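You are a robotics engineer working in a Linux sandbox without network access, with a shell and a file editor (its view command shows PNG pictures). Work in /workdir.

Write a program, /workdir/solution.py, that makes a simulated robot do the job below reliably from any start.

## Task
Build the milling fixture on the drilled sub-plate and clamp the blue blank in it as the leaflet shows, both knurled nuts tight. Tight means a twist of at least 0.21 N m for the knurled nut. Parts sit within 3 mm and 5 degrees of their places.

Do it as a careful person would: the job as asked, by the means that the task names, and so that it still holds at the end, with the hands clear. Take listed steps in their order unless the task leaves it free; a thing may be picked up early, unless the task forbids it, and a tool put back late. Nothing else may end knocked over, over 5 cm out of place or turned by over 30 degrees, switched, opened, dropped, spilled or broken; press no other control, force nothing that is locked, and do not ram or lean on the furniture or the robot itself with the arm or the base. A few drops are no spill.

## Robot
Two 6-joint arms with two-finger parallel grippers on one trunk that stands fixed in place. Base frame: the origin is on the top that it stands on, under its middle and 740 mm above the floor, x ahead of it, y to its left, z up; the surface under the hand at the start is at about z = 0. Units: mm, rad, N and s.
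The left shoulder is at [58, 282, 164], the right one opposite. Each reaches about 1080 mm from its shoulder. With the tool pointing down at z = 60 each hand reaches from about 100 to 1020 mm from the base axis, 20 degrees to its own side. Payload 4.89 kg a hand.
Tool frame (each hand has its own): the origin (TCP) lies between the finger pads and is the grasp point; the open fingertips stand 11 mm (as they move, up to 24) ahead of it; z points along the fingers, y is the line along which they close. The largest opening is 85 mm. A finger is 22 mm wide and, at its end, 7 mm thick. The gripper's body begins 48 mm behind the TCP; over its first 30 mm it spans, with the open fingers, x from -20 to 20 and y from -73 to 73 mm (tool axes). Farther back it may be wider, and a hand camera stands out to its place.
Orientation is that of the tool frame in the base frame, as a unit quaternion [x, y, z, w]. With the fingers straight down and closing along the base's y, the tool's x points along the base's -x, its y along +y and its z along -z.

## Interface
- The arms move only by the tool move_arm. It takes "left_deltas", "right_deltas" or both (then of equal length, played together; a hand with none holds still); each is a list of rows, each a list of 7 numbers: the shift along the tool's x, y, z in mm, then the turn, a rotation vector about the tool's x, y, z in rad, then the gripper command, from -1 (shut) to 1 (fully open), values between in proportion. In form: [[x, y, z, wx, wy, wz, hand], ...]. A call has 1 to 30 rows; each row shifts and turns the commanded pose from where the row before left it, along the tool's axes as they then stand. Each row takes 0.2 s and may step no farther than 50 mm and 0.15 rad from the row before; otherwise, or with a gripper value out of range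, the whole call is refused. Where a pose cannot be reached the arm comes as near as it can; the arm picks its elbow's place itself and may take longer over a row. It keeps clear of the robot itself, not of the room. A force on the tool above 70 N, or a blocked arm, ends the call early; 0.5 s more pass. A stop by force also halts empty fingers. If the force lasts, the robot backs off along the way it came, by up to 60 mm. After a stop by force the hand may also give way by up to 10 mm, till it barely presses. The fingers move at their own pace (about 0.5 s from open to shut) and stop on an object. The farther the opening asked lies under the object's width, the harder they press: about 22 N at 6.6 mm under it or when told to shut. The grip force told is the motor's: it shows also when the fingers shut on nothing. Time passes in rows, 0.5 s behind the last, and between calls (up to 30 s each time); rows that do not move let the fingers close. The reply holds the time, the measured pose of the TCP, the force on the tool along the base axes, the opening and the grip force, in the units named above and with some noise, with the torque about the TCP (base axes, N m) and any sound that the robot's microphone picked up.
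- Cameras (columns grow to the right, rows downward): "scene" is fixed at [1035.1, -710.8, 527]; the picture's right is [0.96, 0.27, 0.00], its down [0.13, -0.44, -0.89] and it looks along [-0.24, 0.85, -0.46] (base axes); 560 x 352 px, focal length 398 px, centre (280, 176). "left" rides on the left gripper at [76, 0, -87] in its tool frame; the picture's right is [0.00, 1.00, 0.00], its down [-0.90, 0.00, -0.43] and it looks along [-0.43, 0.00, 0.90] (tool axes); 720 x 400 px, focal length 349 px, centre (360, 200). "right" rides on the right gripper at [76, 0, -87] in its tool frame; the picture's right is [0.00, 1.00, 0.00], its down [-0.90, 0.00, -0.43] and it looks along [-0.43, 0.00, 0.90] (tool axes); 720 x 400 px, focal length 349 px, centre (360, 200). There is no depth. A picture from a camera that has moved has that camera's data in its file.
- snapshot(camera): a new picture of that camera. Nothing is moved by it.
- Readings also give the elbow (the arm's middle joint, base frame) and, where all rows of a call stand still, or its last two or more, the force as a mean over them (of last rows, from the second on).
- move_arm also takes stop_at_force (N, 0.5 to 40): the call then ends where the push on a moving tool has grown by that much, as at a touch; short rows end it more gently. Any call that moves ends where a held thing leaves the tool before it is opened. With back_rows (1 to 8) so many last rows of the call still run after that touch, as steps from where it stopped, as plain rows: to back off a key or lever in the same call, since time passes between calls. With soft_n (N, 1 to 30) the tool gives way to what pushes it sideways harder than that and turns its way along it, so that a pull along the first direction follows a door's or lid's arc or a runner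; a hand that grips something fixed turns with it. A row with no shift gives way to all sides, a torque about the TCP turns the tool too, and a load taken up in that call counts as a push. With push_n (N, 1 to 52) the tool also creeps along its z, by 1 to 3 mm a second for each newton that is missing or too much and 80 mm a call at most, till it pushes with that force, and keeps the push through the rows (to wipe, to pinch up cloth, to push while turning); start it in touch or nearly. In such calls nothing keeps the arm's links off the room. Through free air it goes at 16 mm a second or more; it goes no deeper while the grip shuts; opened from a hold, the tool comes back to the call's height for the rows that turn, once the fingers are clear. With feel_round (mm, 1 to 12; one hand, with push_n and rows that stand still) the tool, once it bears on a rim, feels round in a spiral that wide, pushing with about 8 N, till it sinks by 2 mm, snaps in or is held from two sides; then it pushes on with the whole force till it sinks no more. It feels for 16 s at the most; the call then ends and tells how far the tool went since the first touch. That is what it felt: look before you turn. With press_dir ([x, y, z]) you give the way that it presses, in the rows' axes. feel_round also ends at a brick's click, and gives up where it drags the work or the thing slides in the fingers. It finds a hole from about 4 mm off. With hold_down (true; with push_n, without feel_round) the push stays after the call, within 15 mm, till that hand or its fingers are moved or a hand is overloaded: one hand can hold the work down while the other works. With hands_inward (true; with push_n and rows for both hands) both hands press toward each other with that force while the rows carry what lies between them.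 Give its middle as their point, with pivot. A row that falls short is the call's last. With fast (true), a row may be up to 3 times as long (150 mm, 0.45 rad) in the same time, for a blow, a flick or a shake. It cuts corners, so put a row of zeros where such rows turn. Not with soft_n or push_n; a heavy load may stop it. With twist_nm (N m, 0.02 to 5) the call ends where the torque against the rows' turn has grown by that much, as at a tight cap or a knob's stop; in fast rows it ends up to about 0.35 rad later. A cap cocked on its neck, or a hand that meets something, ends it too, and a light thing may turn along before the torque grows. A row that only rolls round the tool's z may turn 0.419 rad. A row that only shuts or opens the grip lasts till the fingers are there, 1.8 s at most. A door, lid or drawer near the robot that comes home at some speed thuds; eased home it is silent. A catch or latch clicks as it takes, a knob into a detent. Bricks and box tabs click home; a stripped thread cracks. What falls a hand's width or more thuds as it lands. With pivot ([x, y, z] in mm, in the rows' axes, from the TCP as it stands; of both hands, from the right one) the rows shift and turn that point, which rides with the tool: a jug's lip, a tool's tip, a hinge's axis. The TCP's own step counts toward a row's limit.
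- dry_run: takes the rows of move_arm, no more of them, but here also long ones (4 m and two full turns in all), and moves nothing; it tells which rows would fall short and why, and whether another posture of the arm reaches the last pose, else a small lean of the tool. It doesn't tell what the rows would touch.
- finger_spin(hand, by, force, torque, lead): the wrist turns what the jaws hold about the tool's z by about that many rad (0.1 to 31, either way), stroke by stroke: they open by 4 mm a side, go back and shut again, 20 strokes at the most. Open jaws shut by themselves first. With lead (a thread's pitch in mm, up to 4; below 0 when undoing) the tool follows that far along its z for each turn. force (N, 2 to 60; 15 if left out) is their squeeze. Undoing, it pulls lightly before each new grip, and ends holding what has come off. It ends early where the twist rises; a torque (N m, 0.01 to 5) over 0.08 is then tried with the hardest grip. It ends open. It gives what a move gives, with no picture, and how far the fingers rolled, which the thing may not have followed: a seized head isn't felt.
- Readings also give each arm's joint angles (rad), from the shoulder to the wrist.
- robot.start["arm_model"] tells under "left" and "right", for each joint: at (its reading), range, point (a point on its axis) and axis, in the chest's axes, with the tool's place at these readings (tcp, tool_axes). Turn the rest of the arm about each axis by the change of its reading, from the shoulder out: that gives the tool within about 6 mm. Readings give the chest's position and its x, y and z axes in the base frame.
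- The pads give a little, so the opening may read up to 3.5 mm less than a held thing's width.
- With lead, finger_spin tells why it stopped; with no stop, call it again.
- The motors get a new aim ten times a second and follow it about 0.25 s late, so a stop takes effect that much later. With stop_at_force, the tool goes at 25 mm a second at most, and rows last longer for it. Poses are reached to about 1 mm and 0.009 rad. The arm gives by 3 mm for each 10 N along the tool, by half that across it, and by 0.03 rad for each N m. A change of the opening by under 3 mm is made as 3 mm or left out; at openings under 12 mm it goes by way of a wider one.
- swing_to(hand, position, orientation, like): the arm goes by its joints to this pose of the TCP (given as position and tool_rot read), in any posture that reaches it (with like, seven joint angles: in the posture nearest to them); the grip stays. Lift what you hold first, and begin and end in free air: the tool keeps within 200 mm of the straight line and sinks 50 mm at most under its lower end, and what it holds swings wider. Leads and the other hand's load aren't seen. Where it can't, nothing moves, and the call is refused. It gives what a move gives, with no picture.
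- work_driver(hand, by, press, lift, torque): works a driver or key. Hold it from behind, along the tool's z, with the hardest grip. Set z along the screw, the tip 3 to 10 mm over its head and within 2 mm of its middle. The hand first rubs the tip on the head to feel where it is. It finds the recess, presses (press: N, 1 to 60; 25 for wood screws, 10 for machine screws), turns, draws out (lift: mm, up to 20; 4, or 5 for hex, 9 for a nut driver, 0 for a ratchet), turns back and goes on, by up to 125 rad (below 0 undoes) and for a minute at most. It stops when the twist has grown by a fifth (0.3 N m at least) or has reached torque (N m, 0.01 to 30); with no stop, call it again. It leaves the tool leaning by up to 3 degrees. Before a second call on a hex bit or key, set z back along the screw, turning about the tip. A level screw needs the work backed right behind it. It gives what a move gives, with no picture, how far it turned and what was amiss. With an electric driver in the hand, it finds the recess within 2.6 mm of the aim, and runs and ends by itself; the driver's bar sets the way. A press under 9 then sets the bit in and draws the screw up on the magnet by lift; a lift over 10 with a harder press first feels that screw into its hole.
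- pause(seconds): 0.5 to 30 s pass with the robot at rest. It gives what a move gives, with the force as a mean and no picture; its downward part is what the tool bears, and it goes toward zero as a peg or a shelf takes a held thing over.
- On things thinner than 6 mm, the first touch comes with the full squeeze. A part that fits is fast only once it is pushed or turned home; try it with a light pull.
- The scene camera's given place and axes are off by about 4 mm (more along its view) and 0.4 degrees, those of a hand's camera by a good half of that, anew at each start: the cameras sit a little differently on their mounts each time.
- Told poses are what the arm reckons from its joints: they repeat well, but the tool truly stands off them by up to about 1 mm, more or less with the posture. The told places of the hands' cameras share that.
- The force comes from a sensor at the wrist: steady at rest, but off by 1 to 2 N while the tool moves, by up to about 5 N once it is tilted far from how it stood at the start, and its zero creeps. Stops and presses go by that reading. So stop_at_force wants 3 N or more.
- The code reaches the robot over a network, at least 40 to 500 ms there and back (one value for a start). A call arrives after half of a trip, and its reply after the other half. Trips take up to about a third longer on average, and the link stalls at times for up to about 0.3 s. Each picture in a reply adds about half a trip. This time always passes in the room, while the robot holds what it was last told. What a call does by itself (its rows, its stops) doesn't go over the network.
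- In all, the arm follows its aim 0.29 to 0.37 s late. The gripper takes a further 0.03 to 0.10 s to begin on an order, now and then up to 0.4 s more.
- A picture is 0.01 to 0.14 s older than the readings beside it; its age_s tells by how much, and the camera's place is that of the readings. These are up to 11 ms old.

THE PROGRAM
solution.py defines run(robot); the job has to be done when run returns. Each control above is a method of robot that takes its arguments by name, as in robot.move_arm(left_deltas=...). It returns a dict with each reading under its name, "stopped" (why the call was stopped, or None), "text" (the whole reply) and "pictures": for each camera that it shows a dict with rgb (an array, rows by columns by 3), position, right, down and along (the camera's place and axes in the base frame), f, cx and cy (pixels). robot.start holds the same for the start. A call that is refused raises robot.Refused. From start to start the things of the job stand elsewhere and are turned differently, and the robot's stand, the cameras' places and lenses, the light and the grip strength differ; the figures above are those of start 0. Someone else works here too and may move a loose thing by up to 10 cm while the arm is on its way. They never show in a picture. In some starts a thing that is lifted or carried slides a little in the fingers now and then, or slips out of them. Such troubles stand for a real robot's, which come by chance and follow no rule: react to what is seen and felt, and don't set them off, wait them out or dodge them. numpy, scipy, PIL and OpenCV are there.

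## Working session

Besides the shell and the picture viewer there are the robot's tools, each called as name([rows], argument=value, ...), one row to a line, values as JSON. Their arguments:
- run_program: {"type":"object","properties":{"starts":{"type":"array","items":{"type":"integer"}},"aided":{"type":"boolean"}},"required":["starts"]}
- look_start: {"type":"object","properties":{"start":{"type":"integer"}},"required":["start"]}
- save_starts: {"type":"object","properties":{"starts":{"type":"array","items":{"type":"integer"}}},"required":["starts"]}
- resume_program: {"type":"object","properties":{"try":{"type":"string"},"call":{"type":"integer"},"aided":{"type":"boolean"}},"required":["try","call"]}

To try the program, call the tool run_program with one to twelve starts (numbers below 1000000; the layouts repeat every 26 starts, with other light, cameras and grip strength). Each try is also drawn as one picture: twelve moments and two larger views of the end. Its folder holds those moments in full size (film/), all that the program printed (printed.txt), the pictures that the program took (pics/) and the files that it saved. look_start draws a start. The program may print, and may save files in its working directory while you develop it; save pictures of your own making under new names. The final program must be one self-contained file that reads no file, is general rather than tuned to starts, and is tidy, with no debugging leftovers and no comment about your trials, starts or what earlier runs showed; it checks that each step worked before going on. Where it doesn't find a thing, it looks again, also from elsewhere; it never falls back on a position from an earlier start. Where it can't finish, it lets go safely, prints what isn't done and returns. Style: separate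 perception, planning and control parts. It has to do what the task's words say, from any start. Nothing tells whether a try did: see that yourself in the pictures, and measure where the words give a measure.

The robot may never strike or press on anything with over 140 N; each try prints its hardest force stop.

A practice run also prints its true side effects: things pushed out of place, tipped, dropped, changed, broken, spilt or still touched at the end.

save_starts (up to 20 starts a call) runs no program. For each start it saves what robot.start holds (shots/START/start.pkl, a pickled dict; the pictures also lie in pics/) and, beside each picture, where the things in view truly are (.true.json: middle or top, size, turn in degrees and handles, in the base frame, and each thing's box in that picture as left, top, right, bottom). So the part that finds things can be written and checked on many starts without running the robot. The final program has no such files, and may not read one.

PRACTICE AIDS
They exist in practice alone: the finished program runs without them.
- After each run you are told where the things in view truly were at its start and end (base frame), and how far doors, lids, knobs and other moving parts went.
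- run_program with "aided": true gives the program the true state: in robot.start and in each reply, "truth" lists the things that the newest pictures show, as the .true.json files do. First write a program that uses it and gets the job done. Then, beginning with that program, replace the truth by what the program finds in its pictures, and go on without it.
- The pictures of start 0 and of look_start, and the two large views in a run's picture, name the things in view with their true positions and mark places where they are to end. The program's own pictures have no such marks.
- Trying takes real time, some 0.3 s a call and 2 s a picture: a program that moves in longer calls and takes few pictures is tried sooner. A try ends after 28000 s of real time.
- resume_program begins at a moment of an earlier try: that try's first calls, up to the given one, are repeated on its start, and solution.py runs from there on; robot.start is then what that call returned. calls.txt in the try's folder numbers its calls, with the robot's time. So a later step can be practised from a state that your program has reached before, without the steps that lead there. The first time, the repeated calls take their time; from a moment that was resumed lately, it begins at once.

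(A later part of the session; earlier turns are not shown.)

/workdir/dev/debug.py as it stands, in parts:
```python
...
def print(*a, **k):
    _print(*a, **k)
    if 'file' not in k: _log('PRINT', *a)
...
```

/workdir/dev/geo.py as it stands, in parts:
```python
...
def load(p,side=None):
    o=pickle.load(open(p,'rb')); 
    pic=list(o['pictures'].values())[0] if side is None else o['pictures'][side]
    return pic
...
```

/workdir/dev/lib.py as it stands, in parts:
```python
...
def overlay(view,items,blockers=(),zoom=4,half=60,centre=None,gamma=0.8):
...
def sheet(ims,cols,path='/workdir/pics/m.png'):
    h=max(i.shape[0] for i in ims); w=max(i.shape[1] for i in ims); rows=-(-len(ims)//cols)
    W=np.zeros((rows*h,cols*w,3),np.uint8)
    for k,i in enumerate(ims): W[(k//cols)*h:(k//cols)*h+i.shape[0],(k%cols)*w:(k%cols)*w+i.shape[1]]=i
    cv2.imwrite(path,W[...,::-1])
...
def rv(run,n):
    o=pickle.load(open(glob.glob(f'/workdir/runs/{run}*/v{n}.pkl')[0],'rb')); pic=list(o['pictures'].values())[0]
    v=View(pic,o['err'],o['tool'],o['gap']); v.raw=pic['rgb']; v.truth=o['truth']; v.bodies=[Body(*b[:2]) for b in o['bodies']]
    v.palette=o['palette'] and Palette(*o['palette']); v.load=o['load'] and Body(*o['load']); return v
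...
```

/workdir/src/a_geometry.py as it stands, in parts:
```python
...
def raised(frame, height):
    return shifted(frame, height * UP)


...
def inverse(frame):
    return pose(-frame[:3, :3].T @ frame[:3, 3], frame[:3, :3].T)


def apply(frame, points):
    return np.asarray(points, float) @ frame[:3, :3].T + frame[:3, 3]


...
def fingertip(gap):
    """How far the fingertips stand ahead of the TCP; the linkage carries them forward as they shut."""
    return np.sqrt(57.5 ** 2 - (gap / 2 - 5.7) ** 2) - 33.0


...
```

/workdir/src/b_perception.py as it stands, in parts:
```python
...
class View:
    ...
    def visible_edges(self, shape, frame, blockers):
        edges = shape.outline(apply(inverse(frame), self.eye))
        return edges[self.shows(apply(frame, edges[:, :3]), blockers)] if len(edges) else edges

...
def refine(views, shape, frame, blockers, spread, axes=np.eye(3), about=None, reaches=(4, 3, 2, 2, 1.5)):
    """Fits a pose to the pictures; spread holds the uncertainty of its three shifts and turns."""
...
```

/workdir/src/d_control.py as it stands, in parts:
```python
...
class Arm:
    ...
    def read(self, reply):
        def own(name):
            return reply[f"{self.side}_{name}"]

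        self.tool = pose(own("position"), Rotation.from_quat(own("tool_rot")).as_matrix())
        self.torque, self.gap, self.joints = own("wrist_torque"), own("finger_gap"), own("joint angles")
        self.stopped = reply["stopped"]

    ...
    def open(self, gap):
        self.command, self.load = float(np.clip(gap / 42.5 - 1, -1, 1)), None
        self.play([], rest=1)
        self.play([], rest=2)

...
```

View /workdir/pics/m.png

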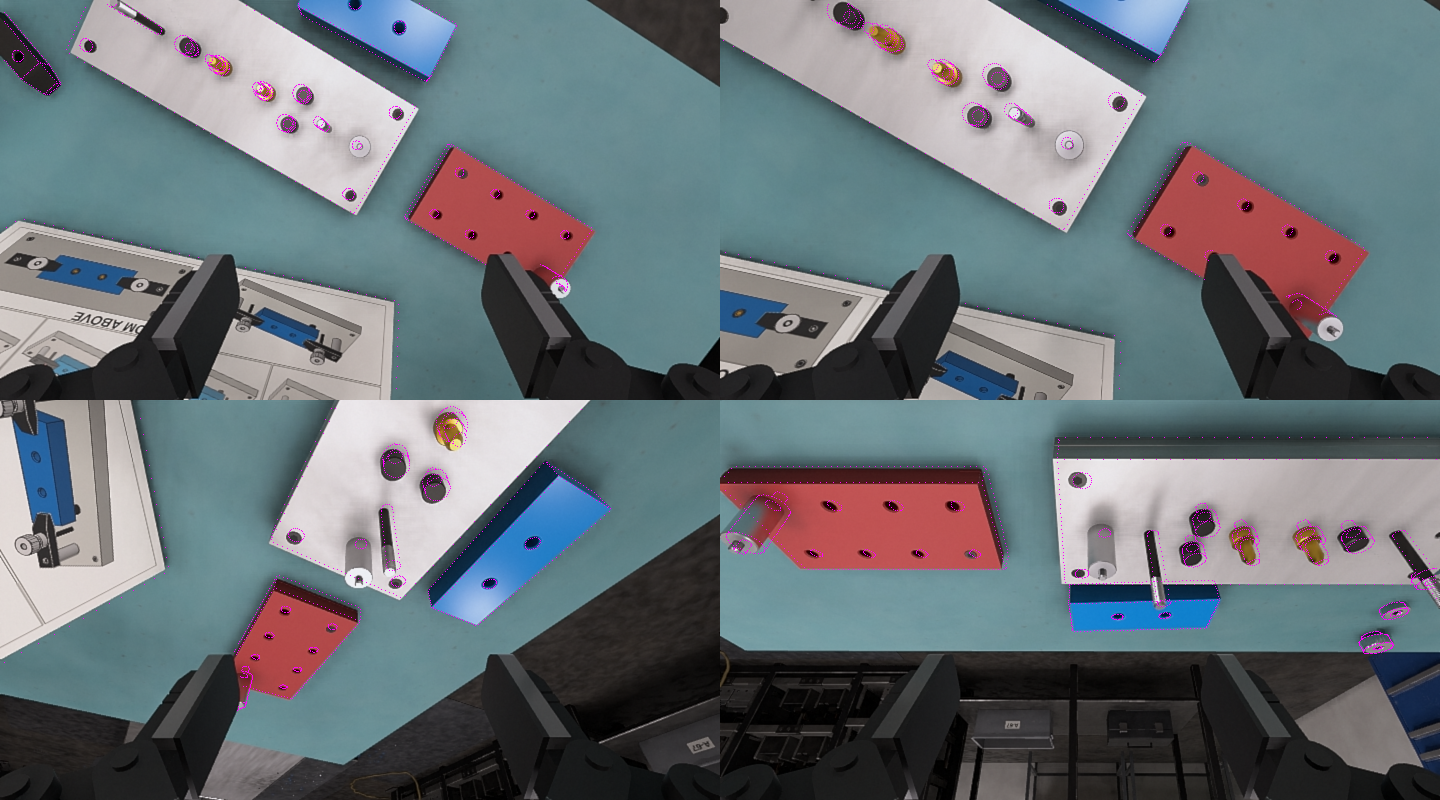

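```bash
cd /workdir && cat dev/t17.py; cat > dev/t20.py <<'E'
exec(open('/workdir/dev/lib.py').read())
ims=[]
for run,n in [('022_start26',34),('022_start26',39),('022_start26',47),('022_start30',20)]:
    v=rv(run,n); load=v.load
    axes, grasp = v.tool[:3, :3], v.tool @ load.pose
    pads = apply(v.tool, (0, 0, fingertip(v.gap) - 6))
    spread = (1.0, 0.4, 0.3, 0.002, 0.0004 * load.shape.radius, 0.004)
    fr=[]
    for slide in (0,3,4.5,6):
        guess = raised(grasp, -slide)
        frame, q = refine([v], load.shape, guess, [], spread, axes, pads, (8, 5, 4, 3, 2, 1.5))
        off=(apply(frame @ inverse(guess), pads) - pads)@axes
        print(run,n,slide,off,round(q,2),len(v.visible_edges(load.shape,guess,[]))); fr.append(frame)
    ims+=[overlay(v,[(load.kind,grasp)][:0] or [(load.kind,grasp)],zoom=3,half=55),overlay(v,[(load.kind,fr[0])],zoom=3,half=55),overlay(v,[(load.kind,fr[2])],zoom=3,half=55)]
sheet(ims,3)
E
python3 dev/t20.py
```

```text
# in-hand fits with a wrong prior
exec(open('/workdir/dev/lib.py').read())
import re
rows=[]
for run in ('020_start29','020_start31','020_start34','020_start32'):
    for l in open(f'/workdir/runs/{run}/log.txt'):
        m=re.search(r'find_held v(\d+)',l)
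        if not m: continue
        v=rv(run,int(m[1])); load=v.load; sh=load.shape
        c=min((x for x in v.truth if load.kind in x['name']),key=lambda x:np.linalg.norm(np.array(x['centre'])-v.tool[:3,3]))
        out=[]
        for dz,dx,rot in ((0,0,0),(4,0,0),(8,0,0),(0,2.5,0),(0,0,6)):
            w=v.tool@load.pose
            w=shifted(nudged(w,np.array([dx,0,0,0,deg(rot),0]),v.tool[:3,:3],apply(w,sh.middle)),dz*UP)
            f,q=find_held(v,Body(load.kind,inverse(v.tool)@w)); w=v.tool@f
            e=apply(w,sh.middle)-c["centre"]; e[0]=np.hypot(e[0],e[1]); t=np.degrees(np.arccos(min(1,w[2,2])))
            out.append((e[0],e[2],t,q))
        rows.append((load.kind,out))
for k in dict.fromkeys(r[0] for r in rows):
    a=np.array([r[1] for r in rows if r[0]==k]); print(k,len(a),'rms x,z,tilt,q per case:',*[np.sqrt((a[:,i]**2).mean(0)).round(1) for i in range(a.shape[1])],'max',np.abs(a[:,0]).max(0)[:3].round(1),'minq',a[:,0,3].min().round(2))
022_start26 34 0 [0.07 0.08 0.02] 0.48 33
022_start26 34 3 [-1.26  0.44 -0.02] 0.66 34
022_start26 34 4.5 [-1.98  0.59 -0.08] 0.76 35
022_start26 34 6 [-2.59  0.62 -0.18] 0.8 36
022_start26 39 0 [0.69 0.07 0.04] 0.43 33
022_start26 39 3 [-0.85  0.54  0.02] 0.61 33
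022_start26 39 4.5 [-1.51  0.66 -0.03] 0.73 34
022_start26 39 6 [-2.12  0.69 -0.14] 0.77 33
022_start26 47 0 [0.94 0.76 0.1 ] 0.38 78
022_start26 47 3 [0.24 0.38 0.04] 0.32 80
022_start26 47 4.5 [-0.02  0.84  0.03] 0.48 82
022_start26 47 6 [-0.35  0.85 -0.02] 0.47 84
022_start30 20 0 [-0.43 -0.03  0.06] 0.65 35
022_start30 20 3 [-1.51 -0.04 -0.04] 0.83 35
022_start30 20 4.5 [-2.08 -0.03 -0.16] 0.85 35
022_start30 20 6 [1.19 0.01 0.07] 0.37 35
```

View /workdir/pics/m.png

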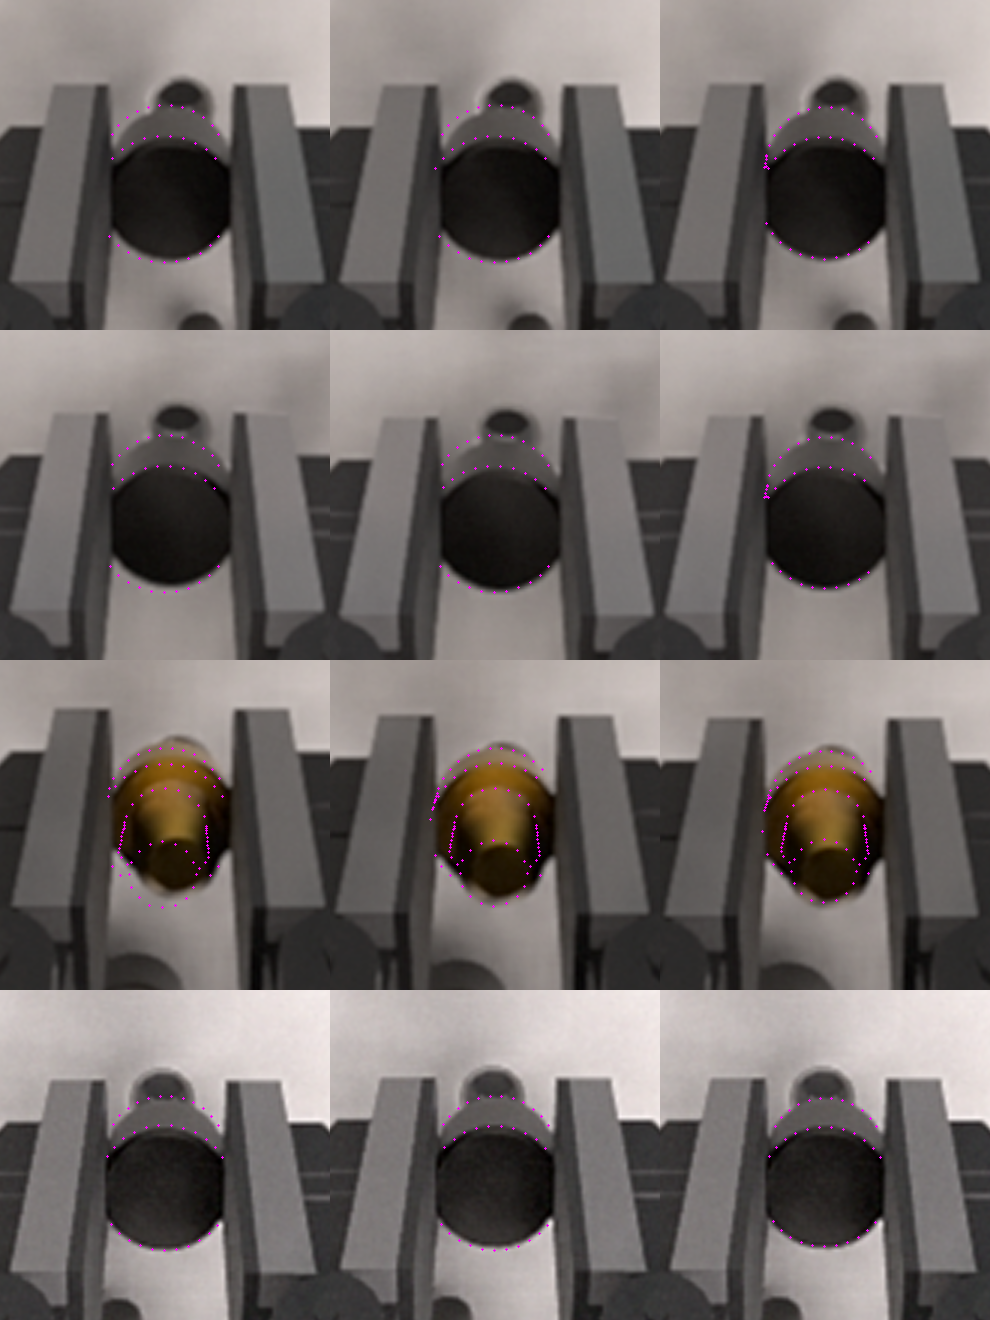

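```bash
cd /workdir && grep -H SLID runs/*/log.txt | cut -c6-190 | head -40; W=230 dev/lg 022_start30 | grep -v "saf': 6.0\|   locate\|plan =>\|find_strays\|identify\|inspect" | awk -F'[][ ]' '$2>680' | cut -c1-200 | head -90
```

```text
018_start28/log.txt:[110 243] SLID button tool [0.3 0.3 2. ] base [ 0.8 -0.3 -1.9] tilt 1 at [793.0, 36.0, 72.0]
019_start28/log.txt:[90 184] SLID button tool [-8.7 -9.7 16.5] base [ 11.2   7.7 -15.9] tilt 90 at [862.0, 76.0, 32.0]
020_start26/log.txt:[134 273] SLID button tool [-1.8 -0.2  1.1] base [-0.2  1.8 -1.1] tilt 17 at [816.0, -51.0, 62.0]
020_start30/log.txt:[88 154] SLID button tool [1.4 3.3 0.1] base [-0.3  3.6  0.2] tilt 32 at [849.0, 122.0, 50.0]
020_start30/log.txt:[89 159] SLID button tool [ 1.  -2.1  0.7] base [-1.3  2.1 -0.2] tilt 1 at [834.0, 170.0, 48.0]
020_start31/log.txt:[335 643] SLID strap tool [1.7 1.4 0.7] base [ 0.5  2.1 -0.7] tilt 0 at [833.0, 65.0, 106.0]
020_start31/log.txt:[436 824] SLID nut tool [-0.6 -2.2 -2.9] base [-0.6  2.2  2.8] tilt 0 at [835.0, 18.0, 96.0]
020_start31/log.txt:[488 1078] SLID nut tool [ 0.  -1.9 -2.2] base [-0.5  1.9  2.1] tilt 0 at [835.0, 202.0, 96.0]
020_start32/log.txt:[68 119] SLID button tool [-1.1 -0.3 -2.5] base [-1.1 -1.3  2.1] tilt 0 at [851.0, 52.0, 25.0]
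020_start32/log.txt:[443 818] SLID nut tool [-0.8  1.4 -1.5] base [-0.9 -1.3  1.5] tilt 0 at [835.0, 18.0, 96.0]
020_start34/log.txt:[436 874] SLID nut tool [-0.1  1.8 -1.5] base [-0.2 -1.8  1.5] tilt 0 at [835.0, 18.0, 96.0]
020_start34/log.txt:[437 938] SLID nut tool [-1.  -0.9 -1.6] base [-1.2  0.8  1.5] tilt 0 at [835.0, 18.0, 93.0]
020_start34/log.txt:[487 1142] SLID nut tool [-0.9  1.6 -1.5] base [-0.7 -1.8  1.5] tilt 0 at [835.0, 202.0, 96.0]
021_start53/log.txt:[363 723] SLID nut tool [-2.4 46.3 87.4] base [ -1.9  46.7 -87.2] tilt 0 at [832.0, 291.0, 9.0]
021_start53/log.txt:[385 760] SLID nut tool [ -21.5 -180.2  119.6] base [ -13.4 -180.5 -120.3] tilt 98 at [784.0, -98.0, 16.0]
021_start53/log.txt:[409 799] SLID washer tool [-16.6 -28.4  44.1] base [ 16.6 -28.7 -44. ] tilt 180 at [853.0, 171.0, 64.0]
021_start53/log.txt:[433 838] SLID washer tool [-0.9 44.8 37.9] base [ 16.   42.3 -37.4] tilt 0 at [861.0, 80.0, 64.0]
021_start53/log.txt:[457 880] SLID strap tool [ -11.6 -153.1  102. ] base [-152.8  -11.7 -102.4] tilt 180 at [680.0, 195.0, 6.0]
021_start53/log.txt:[479 922] SLID strap tool [43.7 13.3 54.4] base [-27.6  33.8 -56. ] tilt 23 at [754.0, 192.0, 22.0]
021_start54/log.txt:[90 163] SLID button tool [-0.5 -4.1 -0.1] base [-0.7 -4.  -0.4] tilt 32 at [848.0, 120.0, 49.0]
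021_start54/log.txt:[91 168] SLID button tool [-1.5  2.4 -0.9] base [ 1.3 -2.7  0.3] tilt 2 at [834.0, 167.0, 49.0]
021_start54/log.txt:[250 475] SLID post tool [ 2.8 -3.3  2.9] base [-2.6 -3.1 -3.4] tilt 35 at [838.0, 117.0, 123.0]
021_start54/log.txt:[251 481] SLID post tool [0.6 2.9 1.2] base [-2.  -2.3 -0.9] tilt 2 at [837.0, 235.0, 122.0]
021_start57/log.txt:[62 113] SLID button tool [70.5 35.1 55.9] base [-76.7  28.4 -51.3] tilt 93 at [765.0, -77.0, 9.0]
021_start57/log.txt:[87 155] SLID button tool [ 14.7 -30.1  25.5] base [ 10.2 -28.9 -28.8] tilt 90 at [848.0, -131.0, 26.0]
021_start57/log.txt:[111 197] SLID button tool [ 27.5 -43.3  31.7] base [ 34.8 -36.5 -33.1] tilt 90 at [864.0, -136.0, 26.0]
021_start57/log.txt:[134 236] SLID pin tool [-38.1   3.1  27.3] base [-10.3 -23.9 -39.1] tilt 0 at [796.0, 45.0, 44.0]
021_start57/log.txt:[158 284] SLID pin tool [-26.3  -2.9  42.6] base [ -7.1  -7.1 -49.1] tilt 90 at [800.0, 62.0, 32.0]
021_start57/log.txt:[180 320] SLID post tool [ 4.8 17.8 40.5] base [-14.   11.9 -40.5] tilt 124 at [813.0, -87.0, 20.0]
021_start57/log.txt:[202 354] SLID post tool [ 13.8 -21.3  33.3] base [  0.7 -25.6 -33.1] tilt 90 at [827.0, -143.0, 28.0]
021_start58/log.txt:[60 108] SLID button tool [-16.3 -12.   56.3] base [ 22.    8.7 -55. ] tilt 90 at [857.0, -70.0, 8.0]
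021_start58/log.txt:[85 153] SLID button tool [-12.6 -36.   36.9] base [ 14.3  38.6 -33.5] tilt 180 at [817.0, 46.0, 36.0]
021_start58/log.txt:[109 194] SLID button tool [-10.1  27.8  22.2] base [  7.7  30.9 -18.7] tilt 180 at [860.0, -163.0, 30.0]
021_start58/log.txt:[133 231] SLID pin tool [-36.9  -1.4  45.3] base [  3.2 -22.  -54. ] tilt 44 at [810.0, -64.0, 17.0]
021_start58/log.txt:[157 276] SLID pin tool [-32.8 -14.6  14.2] base [-25.3 -15.  -25. ] tilt 0 at [796.0, 62.0, 44.0]
021_start58/log.txt:[182 316] SLID post tool [ 3.5 -1.1 31.3] base [ -3.2  -2.3 -31.3] tilt 90 at [819.0, -150.0, 28.0]
021_start58/log.txt:[204 350] SLID post tool [ 6.2 -5.4 42.9] base [ -0.6  -8.3 -42.9] tilt 121 at [830.0, -85.0, 19.0]
022_start26/log.txt:[62 120] SLID button tool [-49.9   5.5  12. ] base [  8.2 -26.9 -43.3] tilt 90 at [845.0, -113.0, 26.0]
022_start26/log.txt:[101 203] SLID button tool [ 4.3 19.9  4.7] base [20.4 -4.5  0.6] tilt 90 at [856.0, 162.0, 32.0]
022_start26/log.txt:[102 205] SLID button tool [-21.3  18.2  -1.1] base [  8.8 -21.  -16.3] tilt 90 at [865.0, 141.0, 32.0]
[694 1546] > grasp post[836.3 -17. 24. ]y90.2 M(left c6.8 w20 lean 22>23 tip[-4.6 0. 12.9] to [835.5 239. 24. ]y150.2)
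[699 1563] locate v176 post [836.3 -17. 24. ]y-164.8 => ([835.7 -20.2 24. ]y-164.8 0.69) TRUTH [835.0, -18.0, 40.0] y-121.0 t0 z[12.0, 67.0] 
[707 1576] > put left [835.5 239. 24. ]y150.2
[709 1582] SLID post tool [2. -0.6 -0.5] base [-2.1 0.4 -0.3] tilt 1 at [805.0, 248.0, 89.0]
[712 1585] find_held v177 post[9.3 0. 34.6]y0.0t157.5 => ([8.7 -0.7 34.4]y0.0t156.2 0.68) world [836. 238.9 48.7]y150.0t1.3TRUTH [835.0, 241.0, 64.0] y-166.0 t1 z[36.0, 92.0] 
[714 1588] {'saf': 5.0} [831.1, 241.8, 71.1] f [0.1, 0.5, 0.0] tq [-0.14, -0.06, -0.02] gap 19.6 STOP 6 
[715 1593] {'push_n': 10.0, 'feel_round': 4.0} [831.4, 238.9, 59.1] f [0.2, 0.2, 0.4] tq [-0.17, -0.01, -0.06] gap 19.6 went: [0.3, -3.0, -12.0] STOP 4 sank
[719 1598] locate v178 post [835.5 239. 24. ]y150.2 => ([836.7 235.7 24. ]y150.2 0.73) TRUTH [835.0, 238.0, 40.0] y-166.0 t0 z[12.0, 67.0] 
[719 1598] > slide_once stand[215.3 108. -0. ]y179.9 [215.3 -95. -0. ]y179.9
[726 1621] {'saf': 4.0} [270.6, 107.8, 264.4] f [-0.4, -0.2, 1.0] tq [0.02, -0.14, 0.01] gap 49.6
[739 1642] > grasp post[687.1 26.1 9.9]y60.8t90.0 M(left c9.4 w20 lean -53>38 tip[0.3 0. 13.7] to [836.3 -17. 24. ]y90.2 slide1)
[744 1652] locate v180 post [687.1 26.1 9.9]y60.8t90.0 => ([686.6 23.5 9.8]y60.4t90.0 0.46) TRUTH [694.0, 39.0, 10.0] y-30.0 t90 z[-1.0, 22.0] 
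[751 1664] > put left [836.3 -17. 24. ]y90.2
[753 1673] SLID post tool [3.1 0. 0.4] base [0. 2.2 -2.2] tilt 1 at [837.0, -16.0, 104.0]
[757 1676] find_held v181 post[7.8 0. 35.8]y0.0t142.5 => ([6.8 -0.7 35.8]y-0.0t143.1 0.45) world [837.2 -17.4 47.9]y90.1t0.6TRUTH [837.0, -15.0, 63.0] y99.0 t1 z[36.0, 91.0] 
[760 1681] {'saf': 5.0} [837.2, -0.9, 69.3] f [0.1, 0.8, -0.5] tq [-0.24, -0.02, 0.05] gap 19.6 STOP 6 
[761 1687] {'push_n': 10.0, 'feel_round': 4.0} [834.5, -3.3, 56.8] f [-0.5, 0.5, -0.9] tq [-0.27, -0.06, 0.08] gap 19.6 went: [-2.7, -2.8, -12.2] STOP 4 sank
[765 1691] locate v182 post [836.3 -17. 24. ]y90.2 => ([835.2 -20.6 24. ]y90.2 0.70) TRUTH [835.0, -18.0, 40.0] y100.0 t0 z[12.0, 67.0] 
[765 1691] > slide_once stand[552.3 30.2 0. ]y17.0 [552.3 -95. 0. ]y17.0
[772 1708] {'saf': 4.0} [500.0, 14.2, 264.1] f [0.1, 0.4, 0.8] tq [-0.11, 0.05, -0.06] gap 49.9
[785 1727] > grasp blank[953.2 26.9 0. ]y93.1 M(left c8.7 w54 lean -38>-38 tip[-7.5 0. 8.4] to [835.9 111. 36. ]y90.2 slide1)
[789 1735] locate v184 blank [953.2 26.9 0. ]y93.1 => ([951.5 27.5 -0.1]y93.0 0.70) TRUTH [951.0, 30.0, 12.0] y93.0 t0 z[0.0, 24.0] 
[796 1748] > put left [835.9 111. 36. ]y90.2
[798 1753] SLID blank tool [-2.4 0.3 3. ] base [-0.3 0.1 -3.8] tilt 2 at [836.0, 112.0, 113.0]
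[801 1755] find_held v185 blank[-11.2 0. 22.5]y180.0t142.5 => ([-14.4 -0.6 26.5]y179.8t143.8 0.66) world [837. 109.4 59.4]y90.2t1.7TRUTH [836.0, 112.0, 73.0] y90.0 t2 z[58.0, 87.0] 
[805 1763] {'saf': 5.0} [835.1, 114.3, 64.6] f [-0.3, -0.8, -0.9] tq [-0.1, -0.06, 0.05] gap 54.0 STOP 12 
[809 1768] locate v186 blank [835.9 111. 36. ]y90.2 => ([836.2 108.8 35.9]y90.2 0.61) TRUTH [835.0, 111.0, 48.0] y90.0 t0 z[36.0, 60.0] 
[809 1768] > grasp strap[745.3 324.9 -0. ]y-112.3 M(left c5.6 w26 lean -0>0 tip[-6. 0. 1.5] to [836.2 14. 60. ]y90.2)
[814 1775] locate v187 strap [745.3 324.9 -0. ]y-112.3 => ([743.7 325.5 -0. ]y-112.4 0.75) TRUTH [743.0, 327.0, 6.0] y68.0 t0 z[0.0, 12.0] 
[821 1788] > put left [836.2 14. 60. ]y90.2
[823 1796] SLID strap tool [2.7 -1.1 1.8] base [-1.3 2.6 -1.8] tilt 0 at [820.0, 32.0, 113.0]
[827 1800] find_held v188 strap[5.7 0. 25.7]y0.0t180.0 => ([5.3 -0.6 26.5]y-0.0t179.4 0.72) world [837.1 14.2 99.5]y89.9t0.5TRUTH [837.0, 16.0, 105.0] y-90.0 t1 z[99.0, 111.0] 
[830 1805] {'saf': 5.0} [837.3, 9.2, 117.1] f [0.4, 0.0, 0.5] tq [-0.03, 0.01, 0.02] gap 25.9 STOP 5 
[831 1811] {'push_n': 10.0, 'feel_round': 4.0} [835.2, 5.6, 87.1] f [-0.4, 0.0, 1.4] tq [0.0, -0.03, 0.01] gap 25.9 went: [-1.9, -3.4, -30.1] STOP 4 sank
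[835 1816] locate v189 strap [836.2 14. 60. ]y90.2 => ([835.8 11. 60. ]y90.3 0.83) TRUTH [836.0, 13.0, 66.0] y-90.0 t0 z[60.0, 72.0] 
[835 1816] > grasp strap[826.7 357.4 -0. ]y-66.2 M(left c4.6 w26 lean -0>0 tip[-6. 0. 1.5] to [835.6 208. 60. ]y-89.8)
[838 1821] locate v190 strap [826.7 357.4 -0. ]y-66.2 => ([825.5 357.9 -0.1]y-66.3 0.75) TRUTH [824.0, 360.0, 6.0] y114.0 t0 z[0.0, 12.0] 
[844 1832] > put left [835.6 208. 60. ]y-89.8
[849 1839] find_held v191 strap[-6.2 0. 25.7]y180.0t180.0 => ([-6.5 -0.6 26.2]y180.0t179.4 0.81) world [836.6 207.8 100.3]y-89.8t1.0TRUTH [836.0, 210.0, 107.0] y90.0 t1 z[100.0, 113.0] 
[852 1844] {'saf': 5.0} [835.7, 215.1, 115.4] f [0.3, 0.0, 1.2] tq [-0.04, 0.03, 0.02] gap 25.9 STOP 5 
[853 1850] {'push_n': 10.0, 'feel_round': 4.0} [835.0, 211.3, 85.3] f [0.0, -0.1, 0.8] tq [-0.06, 0.03, 0.02] gap 25.9 went: [-0.6, -4.0, -29.9] STOP 4 sank
[857 1855] locate v192 strap [835.6 208. 60. ]y-89.8 => ([836.3 205.4 59.9]y-89.6 0.81) TRUTH [835.0, 208.0, 66.0] y90.0 t0 z[60.0, 72.0] 
[857 1855] > grasp washer[915.5 301.9 0. ]y120.1 M(left c5.3 w23 lean 0>0 tip[0. 0. 1.5] to [836.1 19. 72. ]y165.2)
[861 1862] locate v193 washer [915.5 301.9 0. ]y-179.9 => ([914.2 302. 0. ]y-179.9 0.69) TRUTH [913.0, 304.0, 4.0] y-159.0 t0 z[0.0, 8.0] 
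[867 1873] > put left [836.1 19. 72. ]y165.2
[869 1879] SLID washer tool [0.4 0.5 -2.8] base [-0.3 0.5 2.8] tilt 1 at [835.0, 21.0, 106.0]
[871 1880] find_held v194 washer[-0.5 0. 25.9]y0.0t180.0 => ([-1.8 -0.5 25.8]y0.0t180.0 0.51) world [837.1 18.4 99. ]y165.2t0.5TRUTH [835.0, 21.0, 106.0] y-178.0 t1 z[102.0, 110.0] 
[873 1884] {'saf': 5.0} [834.8, 19.7, 113.2] f [0.4, -0.2, 1.3] tq [0.01, -0.02, 0.02] gap 22.3 STOP 7 
[874 1889] {'push_n': 10.0, 'feel_round': 4.0} [835.4, 17.0, 95.9] f [0.3, -0.3, 2.1] tq [-0.04, 0.03, 0.02] gap 22.3 went: [0.5, -2.7, -16.8] STOP 4 sank
[878 1894] locate v195 washer [836.1 19. 72. ]y165.2 => ([835.1 16.2 72. ]y165.2 0.67) TRUTH [835.0, 19.0, 76.0] y-179.0 t0 z[72.0, 80.0] 
[878 1894] > grasp washer[971.2 308.9 0. ]y31.1 M(left c5.9 w23 lean 8>8 tip[-0.1 0. 3. ] to [835.6 203. 72. ]y-179.8)
[880 1898] locate v196 washer [971.2 308.9 0. ]y-178.9 => ([969.7 309.1 0. ]y-178.9 0.69) TRUTH [969.0, 312.0, 4.0] y158.0 t0 z[0.0, 8.0] 
[890 1914] > put left [835.6 203. 72. ]y-179.8
[894 1919] find_held v197 washer[0.8 0. 27.4]y0.0t172.5 => ([0.5 -0.6 27.3]y-0.0t172.8 0.78) world [836.1 202.5 99.8]y-179.9t0.2TRUTH [835.0, 205.0, 104.0] y157.0 t0 z[100.0, 108.0] 
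[898 1925] {'saf': 5.0} [832.8, 204.0, 117.2] f [0.6, 0.2, 1.5] tq [-0.07, 0.05, 0.01] gap 22.8 STOP 5 
[899 1930] {'push_n': 10.0, 'feel_round': 4.0} [832.9, 201.2, 99.3] f [-0.3, 0.0, 1.2] tq [-0.07, 0.01, -0.01] gap 22.8 went: [0.3, -2.7, -18.1] STOP 4 sank
[903 1935] locate v198 washer [835.6 203. 72. ]y-179.8 => ([835.8 200.7 72. ]y-179.8 0.60) TRUTH [835.0, 203.0, 76.0] y158.0 t0 z[72.0, 80.0] 
[903 1935] > grasp nut[933.6 363.7 -0. ]y120.1 M(left c4.8 w30 lean 0>0 tip[0. 0. 4.5] to [836.1 19. 80. ]y165.2)
[907 1940] locate v199 nut [933.6 363.7 -0. ]y-179.9 => ([933. 363.7 -0. ]y-179.9 0.51) TRUTH [931.0, 366.0, 9.0] y170.0 t0 z[0.0, 18.0] 
[913 1951] > screw_on left [836.1 19. 80. ]y165.2
[917 1958] find_held v200 nut[-0.3 0. 28.2]y0.0t180.0 => ([-0.6 -0.6 28.2]y0.0t179.9 0.48) world [835.7 19.1 102.1]y164.9t0.2TRUTH [834.0, 22.0, 111.0] y154.0 t1 z[102.0, 121.0] 
[919 1961] {'saf': 4.0} [836.1, 20.2, 118.1] f [-0.1, -0.3, 1.2] tq [0.01, -0.05, 0.01] gap 29.2 STOP 6 
[920 1969] {'push_n': 6.0, 'feel_round': 3.0} [835.6, 16.0, 115.5] f [0.8, -0.4, 1.1] tq [-0.02, -0.04, 0.02] gap 29.2 went: [-0.7, -4.1, -2.5] STOP 4 sank
[921 1975] {'push_n': 5.0} [833.4, 16.4, 114.8] f [-7.2, 2.6, 4.4] tq [0.0, 0.23, 0.03] gap 29.2
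[921 1975] SLID nut tool [0.3 -3.3 -0.7] base [0.4 3.3 0.7] tilt 0 at [835.0, 18.0, 96.0]
[921 1975] > tighten left [836.1 19. 80. ]y165.2 [835.7 19.7 108.2]y165.2t179.9
[922 2037] finger_spin {'hand': 'left', 'by': 19.0, 'force': 15.0, 'torque': 0.32, 'lead': 1.25} [834.3, 16.5, 113.1] f [-0.2, -0.2, 0.3] tq [-0.02, -0.03, 0.0] gap 44.4 fingers rolled: 15.533 strokes
[923 2100] finger_spin {'hand': 'left', 'by': 19.0, 'force': 15.0, 'torque': 0.32, 'lead': 1.25} [835.0, 15.5, 110.8] f [-0.1, -0.1, 0.8] tq [-0.02, -0.05, 0.01] gap 44.4 fingers rolled: 15.708 stroke
[924 2134] finger_spin {'hand': 'left', 'by': 19.0, 'force': 15.0, 'torque': 0.32, 'lead': 1.25} [834.7, 16.2, 110.7] f [-0.2, -0.2, 0.7] tq [0.0, -0.04, 0.03] gap 44.4 fingers rolled: 3.979 strokes: 
[927 2137] {'twist_nm': 0.25} [834.6, 16.2, 110.8] f [0.0, -0.1, 1.1] tq [0.04, -0.03, -0.3] gap 28.8 STOP 2 the torque grew by the amount asked
[941 2157] > grasp nut[1034.2 329.3 -0. ]y164.2 M(left c9.5 w30 lean -22>-23 tip[-4.5 0. 5.8] to [725. 100. 0.]y-15.0)
[945 2177] locate v204 nut [1034.2 329.3 -0. ]y149.2 => ([1032.5 329.8 -0. ]y149.2 0.49) TRUTH [1032.0, 332.0, 9.0] y-174.0 t0 z[0.0, 18.0] 
[953 2190] > put left [725. 100. 0.]y-15.0
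[955 2203] SLID nut tool [1.1 2.6 -0.2] base [-1. 2.6 0.8] tilt 6 at [731.0, 129.0, 57.0]
[959 2207] find_held v205 nut[-6.6 0. 27.4]y180.0t157.5 => ([-8.5 -0.4 27.4]y180.0t157.5 0.39) world [726.6 99.5 13.2]y-15.2t0.2TRUTH [726.0, 101.0, 23.0] y26.0 t1 z[14.0, 32.0] 
[962 2212] {'saf': 5.0} [727.8, 100.2, 27.6] f [-0.5, -0.3, 2.6] tq [-0.02, -0.19, 0.01] gap 29.2 STOP 6 
[966 2217] locate v206 nut [725. 100. 0.]y-15.0 => ([725.5 99.9 -0. ]y-15.0 0.46) TRUTH [725.0, 102.0, 9.0] y26.0 t0 z[0.0, 18.0] 
[966 2217] > grasp nut[725.5 99.9 -0. ]y-15.0 M(left c4.0 w30 lean -0>0 tip[0. 0. 4.5] to [835.6 203. 80. ]y0.2)
[968 2221] locate v207 nut [725.5 99.9 -0. ]y-15.0 => ([725.7 99.7 -0. ]y-15.0 0.51) TRUTH [725.0, 102.0, 9.0] y26.0 t0 z[0.0, 18.0] 
[974 2232] > screw_on left [835.6 203. 80. ]y0.2
[978 2237] find_held v208 nut[0. 0. 28.3]y180.0t180.0 => ([-0.6 -0.5 28.3]y-180.0t180.0 0.50) world [836. 201.6 102.2]y-0.0t0.2TRUTH [834.0, 204.0, 111.0] y42.0 t1 z[102.0, 121.0] 
[981 2242] {'saf': 4.0} [835.2, 203.7, 117.8] f [0.4, -0.1, 1.3] tq [-0.01, 0.0, 0.03] gap 29.2 STOP 6 
[982 2250] {'push_n': 6.0, 'feel_round': 3.0} [836.2, 200.4, 115.4] f [0.8, -0.7, 0.9] tq [-0.03, -0.01, 0.01] gap 29.2 went: [1.2, -3.4, -2.6] STOP 4 sank
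[983 2255] {'push_n': 5.0} [833.7, 200.0, 114.7] f [-10.7, 1.4, 3.3] tq [-0.19, 0.17, 0.06] gap 29.2
[983 2255] SLID nut tool [0.4 -3. -0.7] base [-0.1 3. 0.7] tilt 0 at [835.0, 202.0, 96.0]
[983 2255] > tighten left [835.6 203. 80. ]y0.2 [835. 203.5 108.3]y-179.8t180.0
[984 2316] finger_spin {'hand': 'left', 'by': 19.0, 'force': 15.0, 'torque': 0.32, 'lead': 1.25} [834.4, 200.4, 112.9] f [0.3, -0.3, 0.7] tq [0.02, 0.05, 0.04] gap 44.4 fingers rolled: 15.533 strokes:
[985 2377] finger_spin {'hand': 'left', 'by': 19.0, 'force': 15.0, 'torque': 0.32, 'lead': 1.25} [834.6, 200.2, 110.7] f [0.3, -0.3, 0.7] tq [0.02, 0.03, 0.03] gap 44.4 fingers rolled: 15.708 strokes:
[986 2411] finger_spin {'hand': 'left', 'by': 19.0, 'force': 15.0, 'torque': 0.32, 'lead': 1.25} [835.1, 200.3, 110.6] f [0.0, -0.1, 0.8] tq [-0.02, 0.0, 0.02] gap 44.4 fingers rolled: 3.979 strokes: 
[989 2415] {'twist_nm': 0.25} [835.1, 200.4, 110.7] f [-0.4, 0.7, 0.2] tq [-0.07, -0.04, -0.36] gap 28.8 STOP 2 the torque grew by the amount asked
```

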